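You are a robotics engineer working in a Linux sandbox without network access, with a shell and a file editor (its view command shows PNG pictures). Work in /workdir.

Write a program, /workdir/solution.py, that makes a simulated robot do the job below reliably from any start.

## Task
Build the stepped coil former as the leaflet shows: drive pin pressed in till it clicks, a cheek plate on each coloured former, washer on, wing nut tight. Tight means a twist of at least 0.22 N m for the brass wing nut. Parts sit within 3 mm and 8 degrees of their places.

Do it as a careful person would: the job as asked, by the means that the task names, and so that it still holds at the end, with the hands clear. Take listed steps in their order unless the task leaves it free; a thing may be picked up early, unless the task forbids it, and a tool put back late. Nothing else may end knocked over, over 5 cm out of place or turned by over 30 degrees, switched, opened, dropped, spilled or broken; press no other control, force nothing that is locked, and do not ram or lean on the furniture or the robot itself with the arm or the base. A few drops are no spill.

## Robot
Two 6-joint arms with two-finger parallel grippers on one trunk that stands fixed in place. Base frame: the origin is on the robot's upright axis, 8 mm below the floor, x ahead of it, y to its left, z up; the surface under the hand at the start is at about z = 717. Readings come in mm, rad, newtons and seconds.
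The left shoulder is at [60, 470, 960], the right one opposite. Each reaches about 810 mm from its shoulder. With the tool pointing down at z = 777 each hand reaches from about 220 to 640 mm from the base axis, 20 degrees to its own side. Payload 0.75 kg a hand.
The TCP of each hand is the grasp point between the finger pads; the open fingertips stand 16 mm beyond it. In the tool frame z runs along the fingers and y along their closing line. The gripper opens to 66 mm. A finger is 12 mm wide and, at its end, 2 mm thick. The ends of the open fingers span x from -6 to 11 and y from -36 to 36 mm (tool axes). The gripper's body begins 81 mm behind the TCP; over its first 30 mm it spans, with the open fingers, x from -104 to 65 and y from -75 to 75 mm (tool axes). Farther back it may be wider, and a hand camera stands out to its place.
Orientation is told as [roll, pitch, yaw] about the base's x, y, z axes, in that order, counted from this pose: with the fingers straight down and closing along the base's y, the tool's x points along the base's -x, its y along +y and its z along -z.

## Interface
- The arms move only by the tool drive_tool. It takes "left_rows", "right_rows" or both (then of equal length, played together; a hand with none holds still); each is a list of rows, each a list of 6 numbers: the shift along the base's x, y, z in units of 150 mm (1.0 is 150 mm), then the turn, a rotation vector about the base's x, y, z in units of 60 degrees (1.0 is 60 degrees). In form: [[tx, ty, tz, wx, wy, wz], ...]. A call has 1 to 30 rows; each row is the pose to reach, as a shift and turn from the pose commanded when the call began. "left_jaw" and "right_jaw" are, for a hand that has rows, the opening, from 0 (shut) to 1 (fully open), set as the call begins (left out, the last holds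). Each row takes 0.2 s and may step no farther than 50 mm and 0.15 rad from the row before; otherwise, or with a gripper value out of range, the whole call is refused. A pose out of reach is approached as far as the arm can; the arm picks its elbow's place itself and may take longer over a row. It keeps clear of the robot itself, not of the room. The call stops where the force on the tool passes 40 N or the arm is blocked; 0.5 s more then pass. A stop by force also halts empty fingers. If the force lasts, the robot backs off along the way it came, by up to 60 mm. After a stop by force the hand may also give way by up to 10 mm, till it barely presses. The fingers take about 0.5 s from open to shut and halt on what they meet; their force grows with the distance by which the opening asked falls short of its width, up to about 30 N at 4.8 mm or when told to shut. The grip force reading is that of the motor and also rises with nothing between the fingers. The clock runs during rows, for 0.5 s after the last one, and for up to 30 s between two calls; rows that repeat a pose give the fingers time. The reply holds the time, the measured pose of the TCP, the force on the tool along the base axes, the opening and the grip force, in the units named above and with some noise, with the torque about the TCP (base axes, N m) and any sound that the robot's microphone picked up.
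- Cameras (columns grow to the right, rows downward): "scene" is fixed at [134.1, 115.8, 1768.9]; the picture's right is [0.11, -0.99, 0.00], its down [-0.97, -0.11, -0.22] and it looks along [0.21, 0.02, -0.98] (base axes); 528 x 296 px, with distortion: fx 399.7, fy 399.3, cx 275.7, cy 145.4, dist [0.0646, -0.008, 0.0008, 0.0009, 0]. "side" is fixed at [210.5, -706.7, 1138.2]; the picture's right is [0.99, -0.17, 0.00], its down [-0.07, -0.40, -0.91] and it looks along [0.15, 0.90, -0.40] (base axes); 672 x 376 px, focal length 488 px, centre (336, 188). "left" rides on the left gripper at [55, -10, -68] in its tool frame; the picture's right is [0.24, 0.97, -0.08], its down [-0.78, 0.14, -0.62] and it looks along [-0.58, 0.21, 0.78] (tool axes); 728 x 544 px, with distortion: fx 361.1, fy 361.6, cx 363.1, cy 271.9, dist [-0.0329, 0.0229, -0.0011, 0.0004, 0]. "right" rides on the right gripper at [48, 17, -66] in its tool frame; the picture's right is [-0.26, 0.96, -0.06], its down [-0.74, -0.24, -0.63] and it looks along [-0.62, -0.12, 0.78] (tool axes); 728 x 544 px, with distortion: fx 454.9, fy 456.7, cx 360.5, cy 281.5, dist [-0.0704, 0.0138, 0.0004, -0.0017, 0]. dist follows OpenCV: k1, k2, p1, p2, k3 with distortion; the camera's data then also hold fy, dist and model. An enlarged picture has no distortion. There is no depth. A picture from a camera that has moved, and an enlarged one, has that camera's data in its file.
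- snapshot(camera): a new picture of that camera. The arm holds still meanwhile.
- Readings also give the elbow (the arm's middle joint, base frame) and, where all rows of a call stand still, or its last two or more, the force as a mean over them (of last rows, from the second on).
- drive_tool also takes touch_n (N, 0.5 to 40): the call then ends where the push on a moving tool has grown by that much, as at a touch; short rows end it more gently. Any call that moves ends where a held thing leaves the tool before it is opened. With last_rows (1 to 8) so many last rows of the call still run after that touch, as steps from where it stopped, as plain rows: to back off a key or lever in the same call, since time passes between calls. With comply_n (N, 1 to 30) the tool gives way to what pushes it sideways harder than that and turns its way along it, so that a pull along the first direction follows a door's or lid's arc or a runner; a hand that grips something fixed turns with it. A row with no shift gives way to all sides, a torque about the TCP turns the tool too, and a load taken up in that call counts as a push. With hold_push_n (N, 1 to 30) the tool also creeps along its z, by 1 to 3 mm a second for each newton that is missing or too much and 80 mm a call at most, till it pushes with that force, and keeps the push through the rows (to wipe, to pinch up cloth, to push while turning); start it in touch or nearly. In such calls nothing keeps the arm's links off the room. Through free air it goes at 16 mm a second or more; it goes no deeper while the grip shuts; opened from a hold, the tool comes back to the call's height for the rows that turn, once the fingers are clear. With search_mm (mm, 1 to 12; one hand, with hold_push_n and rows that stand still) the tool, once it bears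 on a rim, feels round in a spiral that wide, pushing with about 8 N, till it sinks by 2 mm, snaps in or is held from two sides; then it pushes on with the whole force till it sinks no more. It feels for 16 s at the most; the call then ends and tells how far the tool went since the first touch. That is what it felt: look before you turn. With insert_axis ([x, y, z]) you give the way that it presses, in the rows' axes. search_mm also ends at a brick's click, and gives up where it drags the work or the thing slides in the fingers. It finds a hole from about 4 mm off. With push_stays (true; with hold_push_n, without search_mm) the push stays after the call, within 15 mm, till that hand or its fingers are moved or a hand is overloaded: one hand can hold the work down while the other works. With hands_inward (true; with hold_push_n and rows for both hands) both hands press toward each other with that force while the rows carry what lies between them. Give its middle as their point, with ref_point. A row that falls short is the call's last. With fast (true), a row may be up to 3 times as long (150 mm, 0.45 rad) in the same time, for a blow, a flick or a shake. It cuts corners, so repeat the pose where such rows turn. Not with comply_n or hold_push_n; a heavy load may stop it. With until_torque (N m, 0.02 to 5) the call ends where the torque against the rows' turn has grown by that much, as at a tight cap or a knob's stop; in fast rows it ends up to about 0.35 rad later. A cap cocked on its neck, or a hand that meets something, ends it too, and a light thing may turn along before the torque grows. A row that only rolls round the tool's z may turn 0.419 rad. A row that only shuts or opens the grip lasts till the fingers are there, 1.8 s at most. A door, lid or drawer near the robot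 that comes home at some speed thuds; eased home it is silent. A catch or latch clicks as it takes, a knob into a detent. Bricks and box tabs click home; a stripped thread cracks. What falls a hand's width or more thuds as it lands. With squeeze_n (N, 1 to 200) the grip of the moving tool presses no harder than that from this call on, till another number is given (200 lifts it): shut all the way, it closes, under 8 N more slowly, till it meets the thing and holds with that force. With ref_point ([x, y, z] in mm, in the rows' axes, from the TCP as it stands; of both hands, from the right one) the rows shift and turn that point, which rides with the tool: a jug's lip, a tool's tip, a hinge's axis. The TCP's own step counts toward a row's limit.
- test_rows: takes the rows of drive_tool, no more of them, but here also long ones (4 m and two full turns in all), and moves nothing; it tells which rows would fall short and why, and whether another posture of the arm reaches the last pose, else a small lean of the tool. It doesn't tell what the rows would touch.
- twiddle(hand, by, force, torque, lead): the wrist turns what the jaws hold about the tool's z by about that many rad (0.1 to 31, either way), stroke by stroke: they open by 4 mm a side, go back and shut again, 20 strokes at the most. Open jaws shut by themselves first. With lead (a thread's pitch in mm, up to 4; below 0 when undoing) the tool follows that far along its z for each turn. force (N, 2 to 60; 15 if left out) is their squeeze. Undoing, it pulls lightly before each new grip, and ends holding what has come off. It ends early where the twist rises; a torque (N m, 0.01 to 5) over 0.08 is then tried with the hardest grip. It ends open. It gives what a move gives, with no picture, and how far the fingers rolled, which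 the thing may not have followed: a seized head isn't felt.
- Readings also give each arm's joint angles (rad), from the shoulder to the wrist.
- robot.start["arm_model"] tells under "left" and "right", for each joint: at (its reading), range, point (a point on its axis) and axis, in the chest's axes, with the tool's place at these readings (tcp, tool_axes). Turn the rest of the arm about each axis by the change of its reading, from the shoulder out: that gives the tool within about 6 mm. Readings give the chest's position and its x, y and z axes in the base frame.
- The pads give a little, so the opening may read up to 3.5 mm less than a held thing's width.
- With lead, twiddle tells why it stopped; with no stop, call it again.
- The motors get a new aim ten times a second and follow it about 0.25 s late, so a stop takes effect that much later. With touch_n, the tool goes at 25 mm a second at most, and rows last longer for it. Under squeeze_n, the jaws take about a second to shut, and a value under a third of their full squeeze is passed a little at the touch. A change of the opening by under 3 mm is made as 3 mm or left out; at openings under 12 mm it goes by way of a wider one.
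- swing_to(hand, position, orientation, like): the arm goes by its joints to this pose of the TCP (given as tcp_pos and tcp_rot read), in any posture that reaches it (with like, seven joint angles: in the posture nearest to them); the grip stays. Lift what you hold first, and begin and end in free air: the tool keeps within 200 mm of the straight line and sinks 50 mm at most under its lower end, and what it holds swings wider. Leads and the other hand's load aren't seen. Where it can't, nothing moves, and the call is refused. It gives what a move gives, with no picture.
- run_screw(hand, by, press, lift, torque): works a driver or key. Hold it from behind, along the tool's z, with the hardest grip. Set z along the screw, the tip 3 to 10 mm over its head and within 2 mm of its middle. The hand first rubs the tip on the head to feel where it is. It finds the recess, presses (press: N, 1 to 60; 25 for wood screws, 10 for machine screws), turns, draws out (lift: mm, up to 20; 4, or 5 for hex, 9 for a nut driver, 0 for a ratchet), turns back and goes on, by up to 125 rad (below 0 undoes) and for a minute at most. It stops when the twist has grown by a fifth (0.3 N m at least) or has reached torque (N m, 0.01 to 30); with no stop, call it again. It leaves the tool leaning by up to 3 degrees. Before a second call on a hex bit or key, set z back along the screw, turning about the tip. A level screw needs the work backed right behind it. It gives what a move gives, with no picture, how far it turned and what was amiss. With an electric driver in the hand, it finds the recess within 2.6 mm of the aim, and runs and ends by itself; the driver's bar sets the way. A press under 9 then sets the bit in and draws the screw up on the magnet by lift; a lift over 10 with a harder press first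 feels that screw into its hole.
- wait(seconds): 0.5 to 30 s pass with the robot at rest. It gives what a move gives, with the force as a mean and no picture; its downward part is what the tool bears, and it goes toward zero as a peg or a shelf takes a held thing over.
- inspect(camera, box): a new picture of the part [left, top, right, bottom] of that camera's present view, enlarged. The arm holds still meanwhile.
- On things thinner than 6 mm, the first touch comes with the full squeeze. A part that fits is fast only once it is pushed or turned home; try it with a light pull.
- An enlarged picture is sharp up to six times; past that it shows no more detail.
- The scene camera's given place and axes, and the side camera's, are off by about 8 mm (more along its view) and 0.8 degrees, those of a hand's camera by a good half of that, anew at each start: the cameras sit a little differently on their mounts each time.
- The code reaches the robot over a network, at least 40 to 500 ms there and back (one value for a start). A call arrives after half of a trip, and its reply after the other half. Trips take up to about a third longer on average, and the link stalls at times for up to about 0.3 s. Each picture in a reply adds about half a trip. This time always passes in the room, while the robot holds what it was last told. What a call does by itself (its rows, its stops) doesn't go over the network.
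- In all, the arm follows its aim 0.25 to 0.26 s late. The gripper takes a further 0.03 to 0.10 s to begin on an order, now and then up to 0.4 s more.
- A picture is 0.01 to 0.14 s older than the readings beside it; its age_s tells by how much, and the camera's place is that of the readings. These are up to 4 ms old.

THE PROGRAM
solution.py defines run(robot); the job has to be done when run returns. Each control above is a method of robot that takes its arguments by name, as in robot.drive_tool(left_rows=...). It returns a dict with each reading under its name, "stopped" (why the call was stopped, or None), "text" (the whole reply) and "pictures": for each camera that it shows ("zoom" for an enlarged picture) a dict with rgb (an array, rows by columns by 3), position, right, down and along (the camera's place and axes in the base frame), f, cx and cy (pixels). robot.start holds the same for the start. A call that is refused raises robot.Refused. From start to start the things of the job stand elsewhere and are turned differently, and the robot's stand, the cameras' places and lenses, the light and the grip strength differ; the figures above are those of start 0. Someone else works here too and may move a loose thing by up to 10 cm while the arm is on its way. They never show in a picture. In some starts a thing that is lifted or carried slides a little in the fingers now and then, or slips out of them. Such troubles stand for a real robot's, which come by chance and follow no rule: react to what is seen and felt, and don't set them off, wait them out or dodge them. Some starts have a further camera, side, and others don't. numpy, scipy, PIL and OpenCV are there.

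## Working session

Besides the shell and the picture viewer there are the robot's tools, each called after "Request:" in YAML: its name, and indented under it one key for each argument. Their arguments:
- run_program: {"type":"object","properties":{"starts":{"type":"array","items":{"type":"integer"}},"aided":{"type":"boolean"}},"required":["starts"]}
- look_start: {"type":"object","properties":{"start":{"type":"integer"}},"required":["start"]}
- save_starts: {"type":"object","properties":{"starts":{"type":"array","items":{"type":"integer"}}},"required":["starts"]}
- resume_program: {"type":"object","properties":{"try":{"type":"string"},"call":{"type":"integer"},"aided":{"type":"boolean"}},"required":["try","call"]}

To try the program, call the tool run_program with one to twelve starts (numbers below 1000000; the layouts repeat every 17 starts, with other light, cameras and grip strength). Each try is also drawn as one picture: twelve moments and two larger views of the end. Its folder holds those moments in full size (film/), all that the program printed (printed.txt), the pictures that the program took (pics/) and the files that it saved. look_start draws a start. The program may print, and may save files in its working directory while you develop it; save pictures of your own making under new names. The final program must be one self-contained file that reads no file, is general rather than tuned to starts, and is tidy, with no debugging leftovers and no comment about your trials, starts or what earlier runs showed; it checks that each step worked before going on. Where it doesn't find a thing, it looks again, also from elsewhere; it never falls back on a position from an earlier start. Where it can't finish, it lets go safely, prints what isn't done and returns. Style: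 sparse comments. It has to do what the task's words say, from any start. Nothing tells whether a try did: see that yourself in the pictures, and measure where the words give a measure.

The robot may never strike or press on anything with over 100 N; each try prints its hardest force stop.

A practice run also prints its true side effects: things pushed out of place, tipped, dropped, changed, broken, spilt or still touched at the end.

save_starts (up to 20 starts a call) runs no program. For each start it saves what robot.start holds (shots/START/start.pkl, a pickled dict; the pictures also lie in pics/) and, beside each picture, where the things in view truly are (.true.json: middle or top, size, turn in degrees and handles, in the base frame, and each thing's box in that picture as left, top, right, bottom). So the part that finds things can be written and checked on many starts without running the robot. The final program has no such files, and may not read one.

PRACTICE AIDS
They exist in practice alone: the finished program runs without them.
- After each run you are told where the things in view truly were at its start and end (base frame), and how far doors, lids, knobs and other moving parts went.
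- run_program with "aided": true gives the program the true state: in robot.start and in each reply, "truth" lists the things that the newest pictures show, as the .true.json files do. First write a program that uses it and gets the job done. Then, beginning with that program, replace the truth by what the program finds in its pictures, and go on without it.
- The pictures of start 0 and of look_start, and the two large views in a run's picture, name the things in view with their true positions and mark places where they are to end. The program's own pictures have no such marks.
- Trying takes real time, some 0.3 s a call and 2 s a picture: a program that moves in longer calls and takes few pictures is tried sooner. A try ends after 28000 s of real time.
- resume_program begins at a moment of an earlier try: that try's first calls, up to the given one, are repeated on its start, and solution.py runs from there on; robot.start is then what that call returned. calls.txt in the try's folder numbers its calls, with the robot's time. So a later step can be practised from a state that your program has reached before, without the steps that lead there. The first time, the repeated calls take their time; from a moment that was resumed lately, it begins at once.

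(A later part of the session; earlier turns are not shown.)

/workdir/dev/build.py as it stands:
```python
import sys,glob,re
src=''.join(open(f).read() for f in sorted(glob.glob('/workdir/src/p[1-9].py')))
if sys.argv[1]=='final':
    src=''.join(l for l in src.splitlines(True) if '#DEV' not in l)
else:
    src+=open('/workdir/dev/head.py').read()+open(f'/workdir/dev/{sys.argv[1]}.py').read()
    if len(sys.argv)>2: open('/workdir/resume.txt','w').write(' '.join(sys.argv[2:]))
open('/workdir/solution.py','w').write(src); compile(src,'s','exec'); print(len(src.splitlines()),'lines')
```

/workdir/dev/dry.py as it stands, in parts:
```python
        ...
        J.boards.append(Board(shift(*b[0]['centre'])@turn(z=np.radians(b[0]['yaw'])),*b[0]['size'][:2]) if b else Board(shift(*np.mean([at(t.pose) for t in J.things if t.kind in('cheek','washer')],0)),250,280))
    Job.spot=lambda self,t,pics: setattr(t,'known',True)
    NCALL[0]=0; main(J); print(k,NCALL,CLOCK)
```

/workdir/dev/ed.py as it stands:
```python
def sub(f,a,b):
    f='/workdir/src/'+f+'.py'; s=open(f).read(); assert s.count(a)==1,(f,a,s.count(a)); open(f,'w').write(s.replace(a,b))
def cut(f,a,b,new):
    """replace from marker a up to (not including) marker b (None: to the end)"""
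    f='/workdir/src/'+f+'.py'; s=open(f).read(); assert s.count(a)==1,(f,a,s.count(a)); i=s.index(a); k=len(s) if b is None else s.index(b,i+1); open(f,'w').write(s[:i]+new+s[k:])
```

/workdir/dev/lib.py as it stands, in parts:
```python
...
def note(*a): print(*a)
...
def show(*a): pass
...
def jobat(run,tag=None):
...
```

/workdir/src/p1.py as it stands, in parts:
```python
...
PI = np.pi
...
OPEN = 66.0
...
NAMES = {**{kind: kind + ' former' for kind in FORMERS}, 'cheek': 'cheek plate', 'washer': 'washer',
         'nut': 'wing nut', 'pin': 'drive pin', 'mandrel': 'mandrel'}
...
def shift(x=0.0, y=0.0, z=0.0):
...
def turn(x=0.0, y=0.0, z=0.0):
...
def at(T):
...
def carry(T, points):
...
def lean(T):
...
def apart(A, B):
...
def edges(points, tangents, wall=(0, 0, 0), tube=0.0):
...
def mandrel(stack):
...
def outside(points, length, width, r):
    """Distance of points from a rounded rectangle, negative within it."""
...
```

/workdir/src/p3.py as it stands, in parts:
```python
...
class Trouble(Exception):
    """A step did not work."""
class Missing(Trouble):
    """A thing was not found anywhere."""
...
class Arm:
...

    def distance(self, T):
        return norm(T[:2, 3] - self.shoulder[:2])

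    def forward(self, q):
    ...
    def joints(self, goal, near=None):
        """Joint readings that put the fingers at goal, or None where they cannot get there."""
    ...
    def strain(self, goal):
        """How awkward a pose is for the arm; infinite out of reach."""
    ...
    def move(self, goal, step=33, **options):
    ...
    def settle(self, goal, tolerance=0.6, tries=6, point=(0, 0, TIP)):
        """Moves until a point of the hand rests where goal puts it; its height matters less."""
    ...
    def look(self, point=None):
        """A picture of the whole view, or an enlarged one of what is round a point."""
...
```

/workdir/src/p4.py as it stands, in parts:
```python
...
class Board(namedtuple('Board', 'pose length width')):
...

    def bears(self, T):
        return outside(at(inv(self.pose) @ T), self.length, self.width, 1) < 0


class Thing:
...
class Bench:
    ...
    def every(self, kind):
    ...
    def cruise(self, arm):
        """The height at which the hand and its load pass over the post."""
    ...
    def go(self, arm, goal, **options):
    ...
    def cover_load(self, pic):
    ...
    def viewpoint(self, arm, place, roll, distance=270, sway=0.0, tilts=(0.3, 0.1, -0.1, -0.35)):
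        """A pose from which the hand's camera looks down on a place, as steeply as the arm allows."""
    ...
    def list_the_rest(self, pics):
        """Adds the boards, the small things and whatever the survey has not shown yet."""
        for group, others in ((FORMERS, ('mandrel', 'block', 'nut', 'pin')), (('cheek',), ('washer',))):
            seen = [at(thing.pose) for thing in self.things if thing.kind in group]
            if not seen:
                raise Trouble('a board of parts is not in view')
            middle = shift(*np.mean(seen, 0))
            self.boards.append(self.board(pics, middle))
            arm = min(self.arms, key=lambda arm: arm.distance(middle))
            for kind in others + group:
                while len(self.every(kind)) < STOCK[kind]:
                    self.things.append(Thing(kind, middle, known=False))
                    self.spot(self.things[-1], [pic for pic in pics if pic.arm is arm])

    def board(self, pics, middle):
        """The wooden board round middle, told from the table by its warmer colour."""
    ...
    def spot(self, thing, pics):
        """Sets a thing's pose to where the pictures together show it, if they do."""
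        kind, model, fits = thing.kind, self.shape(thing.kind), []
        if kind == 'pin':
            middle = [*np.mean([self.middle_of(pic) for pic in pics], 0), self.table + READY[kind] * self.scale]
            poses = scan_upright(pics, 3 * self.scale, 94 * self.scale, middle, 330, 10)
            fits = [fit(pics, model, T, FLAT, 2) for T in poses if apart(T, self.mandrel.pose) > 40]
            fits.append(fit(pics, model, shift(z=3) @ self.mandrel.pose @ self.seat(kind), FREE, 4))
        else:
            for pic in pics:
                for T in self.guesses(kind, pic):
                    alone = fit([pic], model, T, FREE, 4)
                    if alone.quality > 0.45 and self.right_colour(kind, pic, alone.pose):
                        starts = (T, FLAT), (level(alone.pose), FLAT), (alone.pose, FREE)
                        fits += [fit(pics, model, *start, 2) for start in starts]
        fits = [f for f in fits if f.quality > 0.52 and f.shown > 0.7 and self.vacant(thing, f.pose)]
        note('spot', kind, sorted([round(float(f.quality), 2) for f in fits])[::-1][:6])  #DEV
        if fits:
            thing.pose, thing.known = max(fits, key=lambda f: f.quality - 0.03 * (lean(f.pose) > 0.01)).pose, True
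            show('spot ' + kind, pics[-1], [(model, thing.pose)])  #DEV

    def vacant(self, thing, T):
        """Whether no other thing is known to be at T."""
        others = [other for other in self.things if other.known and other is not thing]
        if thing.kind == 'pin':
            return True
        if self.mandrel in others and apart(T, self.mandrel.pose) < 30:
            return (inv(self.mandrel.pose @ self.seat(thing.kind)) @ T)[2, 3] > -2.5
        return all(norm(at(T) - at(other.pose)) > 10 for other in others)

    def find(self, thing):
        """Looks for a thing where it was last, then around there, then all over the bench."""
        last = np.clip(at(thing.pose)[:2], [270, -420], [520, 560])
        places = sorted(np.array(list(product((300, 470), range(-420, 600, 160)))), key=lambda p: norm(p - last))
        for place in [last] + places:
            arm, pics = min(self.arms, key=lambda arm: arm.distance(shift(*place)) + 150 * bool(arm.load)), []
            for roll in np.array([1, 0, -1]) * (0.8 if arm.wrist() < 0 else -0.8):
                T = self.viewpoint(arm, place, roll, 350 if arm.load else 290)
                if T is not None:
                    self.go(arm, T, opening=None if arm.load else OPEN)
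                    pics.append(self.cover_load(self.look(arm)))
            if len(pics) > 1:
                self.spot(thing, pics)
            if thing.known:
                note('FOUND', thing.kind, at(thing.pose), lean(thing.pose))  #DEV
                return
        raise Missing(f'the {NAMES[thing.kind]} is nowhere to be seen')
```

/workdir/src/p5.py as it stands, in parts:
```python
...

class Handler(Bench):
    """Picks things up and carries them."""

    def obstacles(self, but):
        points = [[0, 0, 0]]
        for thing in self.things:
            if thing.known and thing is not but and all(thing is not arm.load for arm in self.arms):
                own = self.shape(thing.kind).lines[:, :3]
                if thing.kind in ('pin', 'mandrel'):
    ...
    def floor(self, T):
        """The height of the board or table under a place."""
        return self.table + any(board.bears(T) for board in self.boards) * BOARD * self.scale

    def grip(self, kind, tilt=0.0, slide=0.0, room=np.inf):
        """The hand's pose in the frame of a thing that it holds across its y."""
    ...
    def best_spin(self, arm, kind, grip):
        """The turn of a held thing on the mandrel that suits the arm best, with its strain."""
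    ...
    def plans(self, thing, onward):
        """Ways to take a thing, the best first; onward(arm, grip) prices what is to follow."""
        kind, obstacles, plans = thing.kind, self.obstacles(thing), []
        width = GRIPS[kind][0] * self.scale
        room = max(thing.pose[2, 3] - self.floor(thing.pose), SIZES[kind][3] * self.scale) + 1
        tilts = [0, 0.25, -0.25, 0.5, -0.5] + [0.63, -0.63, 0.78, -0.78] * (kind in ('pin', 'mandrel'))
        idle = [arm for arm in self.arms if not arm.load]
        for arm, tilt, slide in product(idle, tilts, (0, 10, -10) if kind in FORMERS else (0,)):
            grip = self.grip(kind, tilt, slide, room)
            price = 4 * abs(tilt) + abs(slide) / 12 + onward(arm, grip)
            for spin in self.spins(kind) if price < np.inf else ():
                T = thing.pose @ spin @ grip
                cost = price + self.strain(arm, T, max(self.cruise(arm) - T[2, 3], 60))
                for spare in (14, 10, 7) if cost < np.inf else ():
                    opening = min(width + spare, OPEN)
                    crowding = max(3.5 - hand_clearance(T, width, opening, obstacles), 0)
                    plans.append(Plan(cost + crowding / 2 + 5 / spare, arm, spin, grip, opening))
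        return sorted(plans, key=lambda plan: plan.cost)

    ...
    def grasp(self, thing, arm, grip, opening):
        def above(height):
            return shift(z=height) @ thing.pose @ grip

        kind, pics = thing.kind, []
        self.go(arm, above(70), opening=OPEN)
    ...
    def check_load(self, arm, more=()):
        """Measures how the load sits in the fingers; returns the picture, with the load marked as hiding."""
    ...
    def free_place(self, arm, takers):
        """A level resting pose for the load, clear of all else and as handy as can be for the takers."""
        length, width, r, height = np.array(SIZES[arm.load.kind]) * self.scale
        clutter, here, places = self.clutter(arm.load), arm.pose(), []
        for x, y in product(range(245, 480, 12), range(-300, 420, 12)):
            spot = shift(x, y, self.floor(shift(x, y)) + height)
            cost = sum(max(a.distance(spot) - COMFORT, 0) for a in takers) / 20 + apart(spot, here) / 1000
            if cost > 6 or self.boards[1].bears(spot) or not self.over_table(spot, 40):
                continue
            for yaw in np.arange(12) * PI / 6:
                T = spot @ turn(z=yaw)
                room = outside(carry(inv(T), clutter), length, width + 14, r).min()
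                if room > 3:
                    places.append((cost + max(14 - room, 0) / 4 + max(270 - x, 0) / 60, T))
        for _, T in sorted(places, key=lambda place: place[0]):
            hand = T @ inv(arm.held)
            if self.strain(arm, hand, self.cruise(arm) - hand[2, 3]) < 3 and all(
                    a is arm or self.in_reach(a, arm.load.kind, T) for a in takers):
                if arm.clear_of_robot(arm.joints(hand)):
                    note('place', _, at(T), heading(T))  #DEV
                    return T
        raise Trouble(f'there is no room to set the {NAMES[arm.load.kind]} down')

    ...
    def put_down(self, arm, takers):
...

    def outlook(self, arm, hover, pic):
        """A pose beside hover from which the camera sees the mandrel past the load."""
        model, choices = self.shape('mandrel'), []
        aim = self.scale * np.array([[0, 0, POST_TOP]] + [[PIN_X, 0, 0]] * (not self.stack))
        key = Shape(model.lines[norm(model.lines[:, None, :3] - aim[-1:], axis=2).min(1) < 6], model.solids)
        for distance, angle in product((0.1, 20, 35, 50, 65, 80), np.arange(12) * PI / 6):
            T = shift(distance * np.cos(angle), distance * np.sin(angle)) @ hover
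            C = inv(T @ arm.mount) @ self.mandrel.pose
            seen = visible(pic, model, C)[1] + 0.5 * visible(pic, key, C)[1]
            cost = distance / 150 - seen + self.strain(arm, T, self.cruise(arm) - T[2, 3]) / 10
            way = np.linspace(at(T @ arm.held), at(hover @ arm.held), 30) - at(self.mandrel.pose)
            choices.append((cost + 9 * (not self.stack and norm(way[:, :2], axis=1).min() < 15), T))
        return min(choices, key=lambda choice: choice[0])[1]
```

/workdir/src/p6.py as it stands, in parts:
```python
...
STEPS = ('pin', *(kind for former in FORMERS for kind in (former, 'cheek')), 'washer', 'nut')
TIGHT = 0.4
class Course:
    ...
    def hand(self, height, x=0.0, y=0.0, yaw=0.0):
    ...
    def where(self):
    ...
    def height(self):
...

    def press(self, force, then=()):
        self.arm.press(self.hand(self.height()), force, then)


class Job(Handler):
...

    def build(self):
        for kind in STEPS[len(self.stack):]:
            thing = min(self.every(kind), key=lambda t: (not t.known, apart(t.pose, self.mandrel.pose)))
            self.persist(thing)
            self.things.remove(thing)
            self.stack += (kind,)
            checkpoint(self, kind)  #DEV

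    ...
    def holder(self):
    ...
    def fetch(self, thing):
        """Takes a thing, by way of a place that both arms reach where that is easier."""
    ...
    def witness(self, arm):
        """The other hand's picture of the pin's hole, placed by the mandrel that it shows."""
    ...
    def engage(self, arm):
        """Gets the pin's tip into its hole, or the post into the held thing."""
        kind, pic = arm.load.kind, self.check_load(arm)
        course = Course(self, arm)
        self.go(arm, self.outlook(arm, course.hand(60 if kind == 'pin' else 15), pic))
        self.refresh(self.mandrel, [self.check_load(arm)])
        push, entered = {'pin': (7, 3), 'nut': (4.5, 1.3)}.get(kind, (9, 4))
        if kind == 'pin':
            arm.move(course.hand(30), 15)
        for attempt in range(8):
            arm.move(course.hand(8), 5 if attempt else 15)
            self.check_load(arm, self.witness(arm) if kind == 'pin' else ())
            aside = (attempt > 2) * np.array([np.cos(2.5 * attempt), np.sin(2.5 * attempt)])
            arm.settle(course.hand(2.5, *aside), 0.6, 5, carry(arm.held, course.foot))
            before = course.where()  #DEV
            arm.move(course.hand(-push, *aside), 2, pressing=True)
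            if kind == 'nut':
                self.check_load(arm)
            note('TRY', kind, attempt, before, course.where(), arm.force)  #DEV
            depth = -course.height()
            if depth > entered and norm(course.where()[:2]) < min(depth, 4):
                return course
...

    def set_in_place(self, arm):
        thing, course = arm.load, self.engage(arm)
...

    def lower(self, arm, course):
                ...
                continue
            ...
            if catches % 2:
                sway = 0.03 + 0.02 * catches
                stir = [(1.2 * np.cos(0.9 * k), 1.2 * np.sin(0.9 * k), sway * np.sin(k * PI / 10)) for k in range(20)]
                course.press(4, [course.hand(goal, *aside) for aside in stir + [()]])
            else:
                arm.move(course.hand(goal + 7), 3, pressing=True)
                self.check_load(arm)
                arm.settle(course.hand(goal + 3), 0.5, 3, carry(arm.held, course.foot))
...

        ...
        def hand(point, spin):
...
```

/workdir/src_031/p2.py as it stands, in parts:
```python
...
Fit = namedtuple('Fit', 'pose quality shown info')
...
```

```bash
cd /workdir/dev && python3 - <<'E'
from ed import *
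sub('p5','''        def above(height):
            return shift(z=height) @ thing.pose @ grip

''','''        def above(height):
            return hover(thing.pose @ grip, height)

''')
sub('p5','''class Handler(Bench):''','''def hover(T, height):
    """The hand's pose over T; where it leans so that its camera would look too far, it also draws back."""
    back = max(height - 26, 0) * np.clip(-2 * T[2, 0], 0, 1)
    return shift(z=height - 0.9 * back) @ T @ shift(z=-back)


class Handler(Bench):''')
sub('p5','''                cost = price + self.strain(arm, T, max(self.cruise(arm) - T[2, 3], 60))
''','''                cost = price + arm.strain(T)
                if cost < np.inf:
                    cost = max(cost, price + self.strain(arm, hover(T, 70), self.cruise(arm) - T[2, 3] - 65))
''')
sub('p5','''    def outlook(self, arm, hover, pic):
        """A pose beside hover from''','''    def outlook(self, arm, aim, pic):
        """A pose beside aim from''')
sub('p5','distance * np.sin(angle)) @ hover\n','distance * np.sin(angle)) @ aim\n')
sub('p5','at(hover @ arm.held)','at(aim @ arm.held)')
# search
sub('p4','''                    self.things.append(Thing(kind, middle, known=False))
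                    self.spot(self.things[-1], [pic for pic in pics if pic.arm is arm])
''','''                    thing = Thing(kind, middle, known=False)
                    self.things.append(thing)
                    f = self.spot(thing, [pic for pic in pics if pic.arm is arm])
                    if self.convincing(thing, f):
                        thing.pose, thing.known = f.pose, True
''')
sub('p4','''"""Sets a thing's pose to where the pictures together show it, if they do."""''','''"""The best fit of a thing to all the pictures together."""''')
cut('p4','''        fits = [f for f in fits if f.quality > 0.52 and f.shown''','''    def vacant(self, thing, T):''','''        fits = [f for f in fits if f.shown > 0.7 and self.near_boards(f.pose, kind) and self.vacant(thing, f.pose)]
        best = max(fits, key=lambda f: f.quality - 0.03 * (lean(f.pose) > 0.01), default=Fit(thing.pose, 0, 0, None))
        note('spot', kind, at(best.pose), sorted([round(float(f.quality), 2) for f in fits])[::-1][:6])  #DEV
        show('spot ' + kind, pics[-1], [(model, best.pose)])  #DEV
        return best

    def convincing(self, thing, f):
        """Whether a fit leaves no doubt; bare metal and things on the post show fewer of their edges."""
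        faint = thing.kind in ('pin', 'mandrel') or apart(f.pose, self.mandrel.pose) < 5
        return f.quality > (0.55 if faint else 0.75)

    def near_boards(self, T, kind):
        return min(board.distance(T) for board in self.boards) < (230 if kind == 'mandrel' else 140)

''')
cut('p4','    def find(self, thing):',None,'''    def look_around(self, place):
        """Pictures of a place from up to three sides."""
        arm, pics = min(self.arms, key=lambda arm: arm.distance(place) + 150 * bool(arm.load)), []
        views = [self.viewpoint(arm, at(place), roll, 350 if arm.load else 290) for roll in (0, 0.8, -0.8, 1.6, -1.6, 2.3, -2.3)]
        views = sorted([T for T in views if T is not None][:3], key=lambda T: arm.joints(T)[5], reverse=bool(arm.q[5] > 0))
        for T in views:
            self.go(arm, T, opening=None if arm.load else OPEN)
            pics.append(self.cover_load(self.look(arm)))
        return pics

    def find(self, thing):
        """Looks for a thing where it was last, then around there, then all over the bench."""
        last, fits = shift(*np.clip(at(thing.pose)[:2], [220, -450], [520, 600])), []
        places = [shift(x, y) for x, y in product((220, 340, 460), range(-450, 650, 150))]
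        places = [place for place in places if self.near_boards(place, thing.kind)]
        for place in [last] + sorted(places, key=lambda place: abs(apart(place, last) - 90)):
            pics = self.look_around(place)
            if len(pics) > 1:
                fits.append(self.spot(thing, pics))
                if self.convincing(thing, fits[-1]):
                    break
        best = max(fits, key=lambda f: f.quality + self.convincing(thing, f), default=None)
        if best is None or best.quality < 0.55:
            raise Missing(f'the {NAMES[thing.kind]} is nowhere to be seen')
        thing.pose, thing.known = best.pose, True
        note('FOUND', thing.kind, at(thing.pose), lean(thing.pose), best.quality)  #DEV
''')
sub('p4','''    def bears(self, T):
        return outside(at(inv(self.pose) @ T), self.length, self.width, 1) < 0
''','''    def distance(self, T):
        return outside(at(inv(self.pose) @ T), self.length, self.width, 1)
''')
sub('p5','any(board.bears(T) for','any(board.distance(T) < 0 for')
sub('p5','self.boards[1].bears(spot)','self.boards[1].distance(spot) < 0')
sub('p6','''    def build(self):
        for kind''','''    def build(self):
        for thing in self.things:
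            if not thing.known and thing.kind in NAMES:
                with suppress(Missing):
                    self.find(thing)
        for kind''')
# stir and drift
sub('p6','''    def press(self, force, then=()):
        self.arm.press(self.hand(self.height()), force, then)
''','''    def entered(self, least):
        depth = -self.height()
        return depth > least and norm(self.where()[:2]) < min(depth, 4)

    def press(self, force, then=()):
        self.arm.press(self.hand(self.height()), force, then)

    def stir(self, radius, sway=0.0):
        """Rubs the load round in small circles under a light push."""
        circles = [(radius * np.cos(0.9 * k), radius * np.sin(0.9 * k), sway * np.sin(k * PI / 10)) for k in range(20)]
        self.press(4, [self.hand(self.height(), *aside) for aside in circles + [()]])
''')
cut('p6','''                sway = 0.03 + 0.02 * catches
''','''            else:
                arm.move(course.hand(goal + 7)''','''                course.stir(1.2, 0.03 + 0.02 * catches)
''')
cut('p6','''        push, entered = {''','''    def set_in_place''','''        push, least = {'pin': (7, 3), 'nut': (4.5, 1.3)}.get(kind, (9, 4))
        drift = np.zeros(2)
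        if kind == 'pin':
            arm.move(course.hand(30), 15)
        for attempt in range(8):
            arm.move(course.hand(8), 5 if attempt else 15)
            self.check_load(arm, self.witness(arm) if kind == 'pin' else ())
            aside = (attempt > 2) * np.array([np.cos(2.5 * attempt), np.sin(2.5 * attempt)]) - drift
            arm.settle(course.hand(2.5, *aside), 0.6, 5, carry(arm.held, course.foot))
            before = course.where()  #DEV
            arm.move(course.hand(-push, *aside), 2, pressing=True)
            drift += 0.6 * (np.clip(course.where()[:2] - aside, -2.5, 2.5) - drift)
            if kind == 'nut':
                self.check_load(arm)
            elif kind != 'pin' and not course.entered(least):
                note('RUB', kind, attempt, course.where(), arm.force)  #DEV
                course.stir(1.6)
            note('TRY', kind, attempt, before, course.where(), arm.force)  #DEV
            if course.entered(least):
                return course
        raise Trouble(f'the {NAMES[kind]} does not go into place')

''')
E
sed -i "s/Job.spot=lambda self,t,pics: setattr(t,'known',True)/Job.spot=lambda self,t,pics: Fit(t.pose,.9,1,None)/" dry.py
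cat > w9.py <<'E'
from lib import *
j=jobat('032_start35','survey')
for y in range(-450,650,150):
    row=[]
    for x in (220,340,460):
        place=shift(x,y); arm=min(j.arms,key=lambda a:a.distance(place))
        row.append(str([r for r in (0,.8,-.8,1.6,-1.6,2.3,-2.3) if j.viewpoint(arm,at(place),r,290) is not None][:4]))
    print(y,*row)
j.things.append(Thing('nut',shift(196,-320,j.table+19)@turn(z=0.02))); j.stack=STEPS[:-1]
th=j.things[-1]; j.things=[t for t in j.things if t.kind in('block','mandrel')]+[th]
for p in j.plans(th,lambda arm,grip: j.best_spin(arm,'nut',grip)[0])[:24:3]: print(p.cost,p.arm.side,p.grip[2,0],p.spin[0,0])
E
python3 w9.py
```

```text
-450 [0, 0.8, -0.8, 1.6] [0, 0.8, -0.8, 1.6] [0, 0.8, -0.8, 1.6]
-300 [0, 0.8, -0.8, 1.6] [0, 0.8, -0.8, 1.6] [0, 0.8, -0.8, 1.6]
-150 [0, 0.8, -0.8, 1.6] [0, 0.8, -0.8, 1.6] [0, 0.8, -0.8, 1.6]
0 [0, 0.8, -0.8, 1.6] [0, 0.8, -0.8, 1.6] [0, 0.8, -0.8, 1.6]
150 [0.8, -0.8, 1.6, -1.6] [0, 0.8, -0.8, 1.6] [0, 0.8, -0.8, 1.6]
300 [0, 0.8, 1.6, -1.6] [0, 0.8, -0.8, 1.6] [0, 0.8, -0.8, 1.6]
450 [0, 0.8, -0.8, 1.6] [0, 0.8, -0.8, 1.6] [0, 0.8, -0.8, 1.6]
600 [0, 0.8, -0.8, 1.6] [0, 0.8, -0.8, 1.6] [0, 0.8, -0.8, 1.6]
2.116871304557268 right -0.24740395925452294 -1.0
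2.260821005580745 right 0.24740395925452294 1.0
2.8641094869732244 right 0.479425538604203 1.0
3.3907515613097985 right 0.0 1.0
3.6517798559182353 right 0.0 -1.0
```

```bash
cd /workdir && cat > dev/e12.py <<'E'
def main(j):
    nut = j.every('nut')[0]
    j.find(nut); j.fetch(nut); j.check_load(j.holder())
    j.put_down(j.holder(), j.arms)
E
python3 dev/build.py e12 032_start35 45
```

```text
1723 lines
```

Request:
resume_program:
  try: "032_start35"
  call: 45

```text
start 35: the program ran to its end; ended at 165 s after 26 calls; force stops 0; side effects: none; picture: runs/033_start35/film.png
truly, at the start (base frame, mm): mandrel foot middle [371.0, 20.0, 772.0], turned 25.0 degrees; white former middle [260.0, -163.0, 727.0], turned 10.0 degrees; brown cheek plate middle [364.0, 360.0, 732.0], turned 3.0 degrees; blue former middle [268.0, -267.0, 727.0], turned 78.0 degrees; brown cheek plate middle [368.0, 274.0, 732.0], turned 3.0 degrees; green former middle [347.0, -181.0, 727.0], turned 23.0 degrees; brown cheek plate middle [372.0, 188.0, 732.0], turned 3.0 degrees; yellow former middle [352.0, -341.0, 727.0], turned 130.0 degrees; brown cheek plate middle [240.0, 356.0, 732.0], turned 10.0 degrees; red former middle [386.0, -259.0, 727.0], turned 63.0 degrees; brown cheek plate middle [242.0, 264.0, 732.0], turned 167.0 degrees; wide washer middle [245.0, 182.0, 731.0], turned 111.0 degrees; drive pin middle [247.0, -316.0, 765.0], turned 88.0 degrees; brass wing nut middle [196.0, -320.0, 731.0], turned -179.0 degrees; former board middle [300.0, -247.0, 728.0], turned -92.0 degrees; coil former leaflet middle [648.0, -65.0, 847.0], turned -93.0 degrees
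truly, at the end (base frame, mm): mandrel foot middle [371.0, 20.0, 772.0], turned 25.0 degrees; white former middle [260.0, -163.0, 727.0], turned 10.0 degrees; brown cheek plate middle [364.0, 360.0, 732.0], turned 3.0 degrees; blue former middle [268.0, -267.0, 727.0], turned 78.0 degrees; brown cheek plate middle [368.0, 274.0, 732.0], turned 3.0 degrees; green former middle [347.0, -181.0, 727.0], turned 23.0 degrees; brown cheek plate middle [372.0, 188.0, 732.0], turned 3.0 degrees; yellow former middle [352.0, -341.0, 727.0], turned 130.0 degrees; brown cheek plate middle [240.0, 356.0, 732.0], turned 10.0 degrees; red former middle [386.0, -259.0, 727.0], turned 63.0 degrees; brown cheek plate middle [242.0, 264.0, 732.0], turned 167.0 degrees; wide washer middle [245.0, 182.0, 731.0], turned 111.0 degrees; drive pin middle [247.0, -316.0, 765.0], turned 88.0 degrees; brass wing nut middle [222.0, -335.0, 731.0], turned -177.0 degrees; former board middle [300.0, -247.0, 728.0], turned -92.0 degrees; cheek board middle [305.0, 271.0, 722.0], turned -87.0 degrees
n
    j.find(nut); j.fetch(nut); j.check_load(j.holder())
                 ~~~~~~~^^^^^
  File "solution.py", line 1439, in fetch
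    self.take(thing, passing)
    ~~~~~~~~~^^^^^^^^^^^^^^^^
  File "solution.py", line 1163, in take
    self.grasp(thing, arm, plan.grip, plan.opening)
    ~~~~~~~~~~^^^^^^^^^^^^^^^^^^^^^^^^^^^^^^^^^^^^^
  File "solution.py", line 1148, in grasp
    self.refresh(thing, pics)
    ~~~~~~~~~~~~^^^^^^^^^^^^^
  File "solution.py", line 1136, in refresh
    raise Trouble(f'the {NAMES[thing.kind]} is not where it was')
<run_path>.Trouble: the wing nut is not where it was
```

```bash
cd /workdir; grep -v settle runs/033*/notes.txt | cut -c1-220
```

```text
51 spot nut [ 496.98 -124.17  716.89] [0.48, 0.43, 0.42]
57 spot nut [ 319.93 -245.87  732.47] []
63 spot nut [ 192.27 -321.15  736.93] [0.87, 0.87, 0.86, 0.86, 0.86, 0.86]
63 FOUND nut [ 192.27 -321.15  736.93] 0.0 0.87
64 REFUSED [ 197.68 -316.93  744.75] fall short: row 6 (row 6: the arm would meet the robot's body; short by 13.0 mm and 0.0 rad; no clear posture reaches the last pose from here; it does
65 REFUSED [ 203.38 -317.07  743.32] fall short: row 5, 6 (row 5: the arm would meet the robot's body; short by 11.0 mm and 0.0 rad; no clear posture reaches the last pose from here; it d
66 plan nut 8.277 right tilt 0.5 32.516 1
69 refresh nut 0.836 1.0 [-0.1  -0.32 -2.   -0.02  0.   -0.2 ]
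71 refresh nut 0.43 1.0 [ 0.06 -0.04 -1.04 -0.02  0.    0.01]
71 Traceback (most recent call last):
  File "solution.py", line 1715, in run
    main(restore(robot, Job) if robot.start.get('clock', 1) > 0 else Job(robot))
    ~~~~^^^^^^^^^^^^^^^^^^^^^^^^^^^^^^^^^^^^^^^^^^^^^^^^^^^^^^^^^^^^^^^^^^^^^^^^
  File "solution.py", line 1722, in main
    j.find(nut); j.fetch(nut); j.check_load(j.holder())
                 ~~~~~~~^^^^^
  File "solution.py", line 1439, in fetch
    self.take(thing, passing)
    ~~~~~~~~~^^^^^^^^^^^^^^^^
  File "solution.py", line 1163, in take
    self.grasp(thing, arm, plan.grip, plan.opening)
    ~~~~~~~~~~^^^^^^^^^^^^^^^^^^^^^^^^^^^^^^^^^^^^^
  File "solution.py", line 1148, in grasp
    self.refresh(thing, pics)
    ~~~~~~~~~~~~^^^^^^^^^^^^^
  File "solution.py", line 1136, in refresh
    raise Trouble(f'the {NAMES[thing.kind]} is not where it was')
<run_path>.Trouble: the wing nut is not where it was

71 END t 164.0 cpu 4.861
```

```bash
cd /workdir && python3 dev/build.py full && python3 dev/dry.py 2 && grep -E "TROUBLE|DRAG|Error|DONE|TIGHT" /tmp/notes.txt; cat > dev/o.sh <<'E'
#!/bin/bash
cd /workdir; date; grep -E "TROUBLE|DRAG|STOPPED|SOUND|Error|FOUND|TIGHT${2}" runs/$1*/notes.txt | grep -v "FOUND mandrel" | sed "s/runs\/[0-9]*_start//; s/\/notes.txt//" | cut -c1-130 | awk -F: '{c[$1]++; if (c[$1]<=14) print}'; python3 dev/q.py $1
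E
chmod +x dev/o.sh
```

```text
1724 linesTraceback (most recent call last):
  File "/workdir/dev/dry.py", line 44, in <module>
    NCALL[0]=0; main(J); print(k,NCALL,CLOCK)
                ~~~~^^^
  File "/workdir/solution.py", line 1723, in main
    j.build(); note('DONE'); print('DONE')
    ~~~~~~~^^
  File "/workdir/solution.py", line 1309, in build
    self.persist(thing)
    ~~~~~~~~~~~~^^^^^^^
  File "/workdir/solution.py", line 1324, in persist
    return self.install(thing)
           ~~~~~~~~~~~~^^^^^^^
  File "/workdir/solution.py", line 1356, in install
    self.set_in_place(self.holder())
    ~~~~~~~~~~~~~~~~~^^^^^^^^^^^^^^^
  File "/workdir/solution.py", line 1492, in set_in_place
    thing, course = arm.load, self.engage(arm)
                              ~~~~~~~~~~~^^^^^
  File "/workdir/solution.py", line 1467, in engage
    self.go(arm, self.outlook(arm, course.hand(60 if kind == 'pin' else 15), pic))
                 ~~~~~~~~~~~~^^^^^^^^^^^^^^^^^^^^^^^^^^^^^^^^^^^^^^^^^^^^^^^^^^^^
  File "/workdir/solution.py", line 1244, in outlook
    T = shift(distance * np.cos(angle), distance * np.sin(angle)) @ aim
        ~~~~~~~~~~~~~~~~~~~~~~~~~~~~~~~~~~~~~~~~~~~~~~~~~~~~~~~~~~^~~~~
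ValueError: matmul: Input operand 1 has a mismatch in its core dimension 0, with gufunc signature (n?,k),(k,m?)->(n?,m?) (size 2 is different from 4)
```

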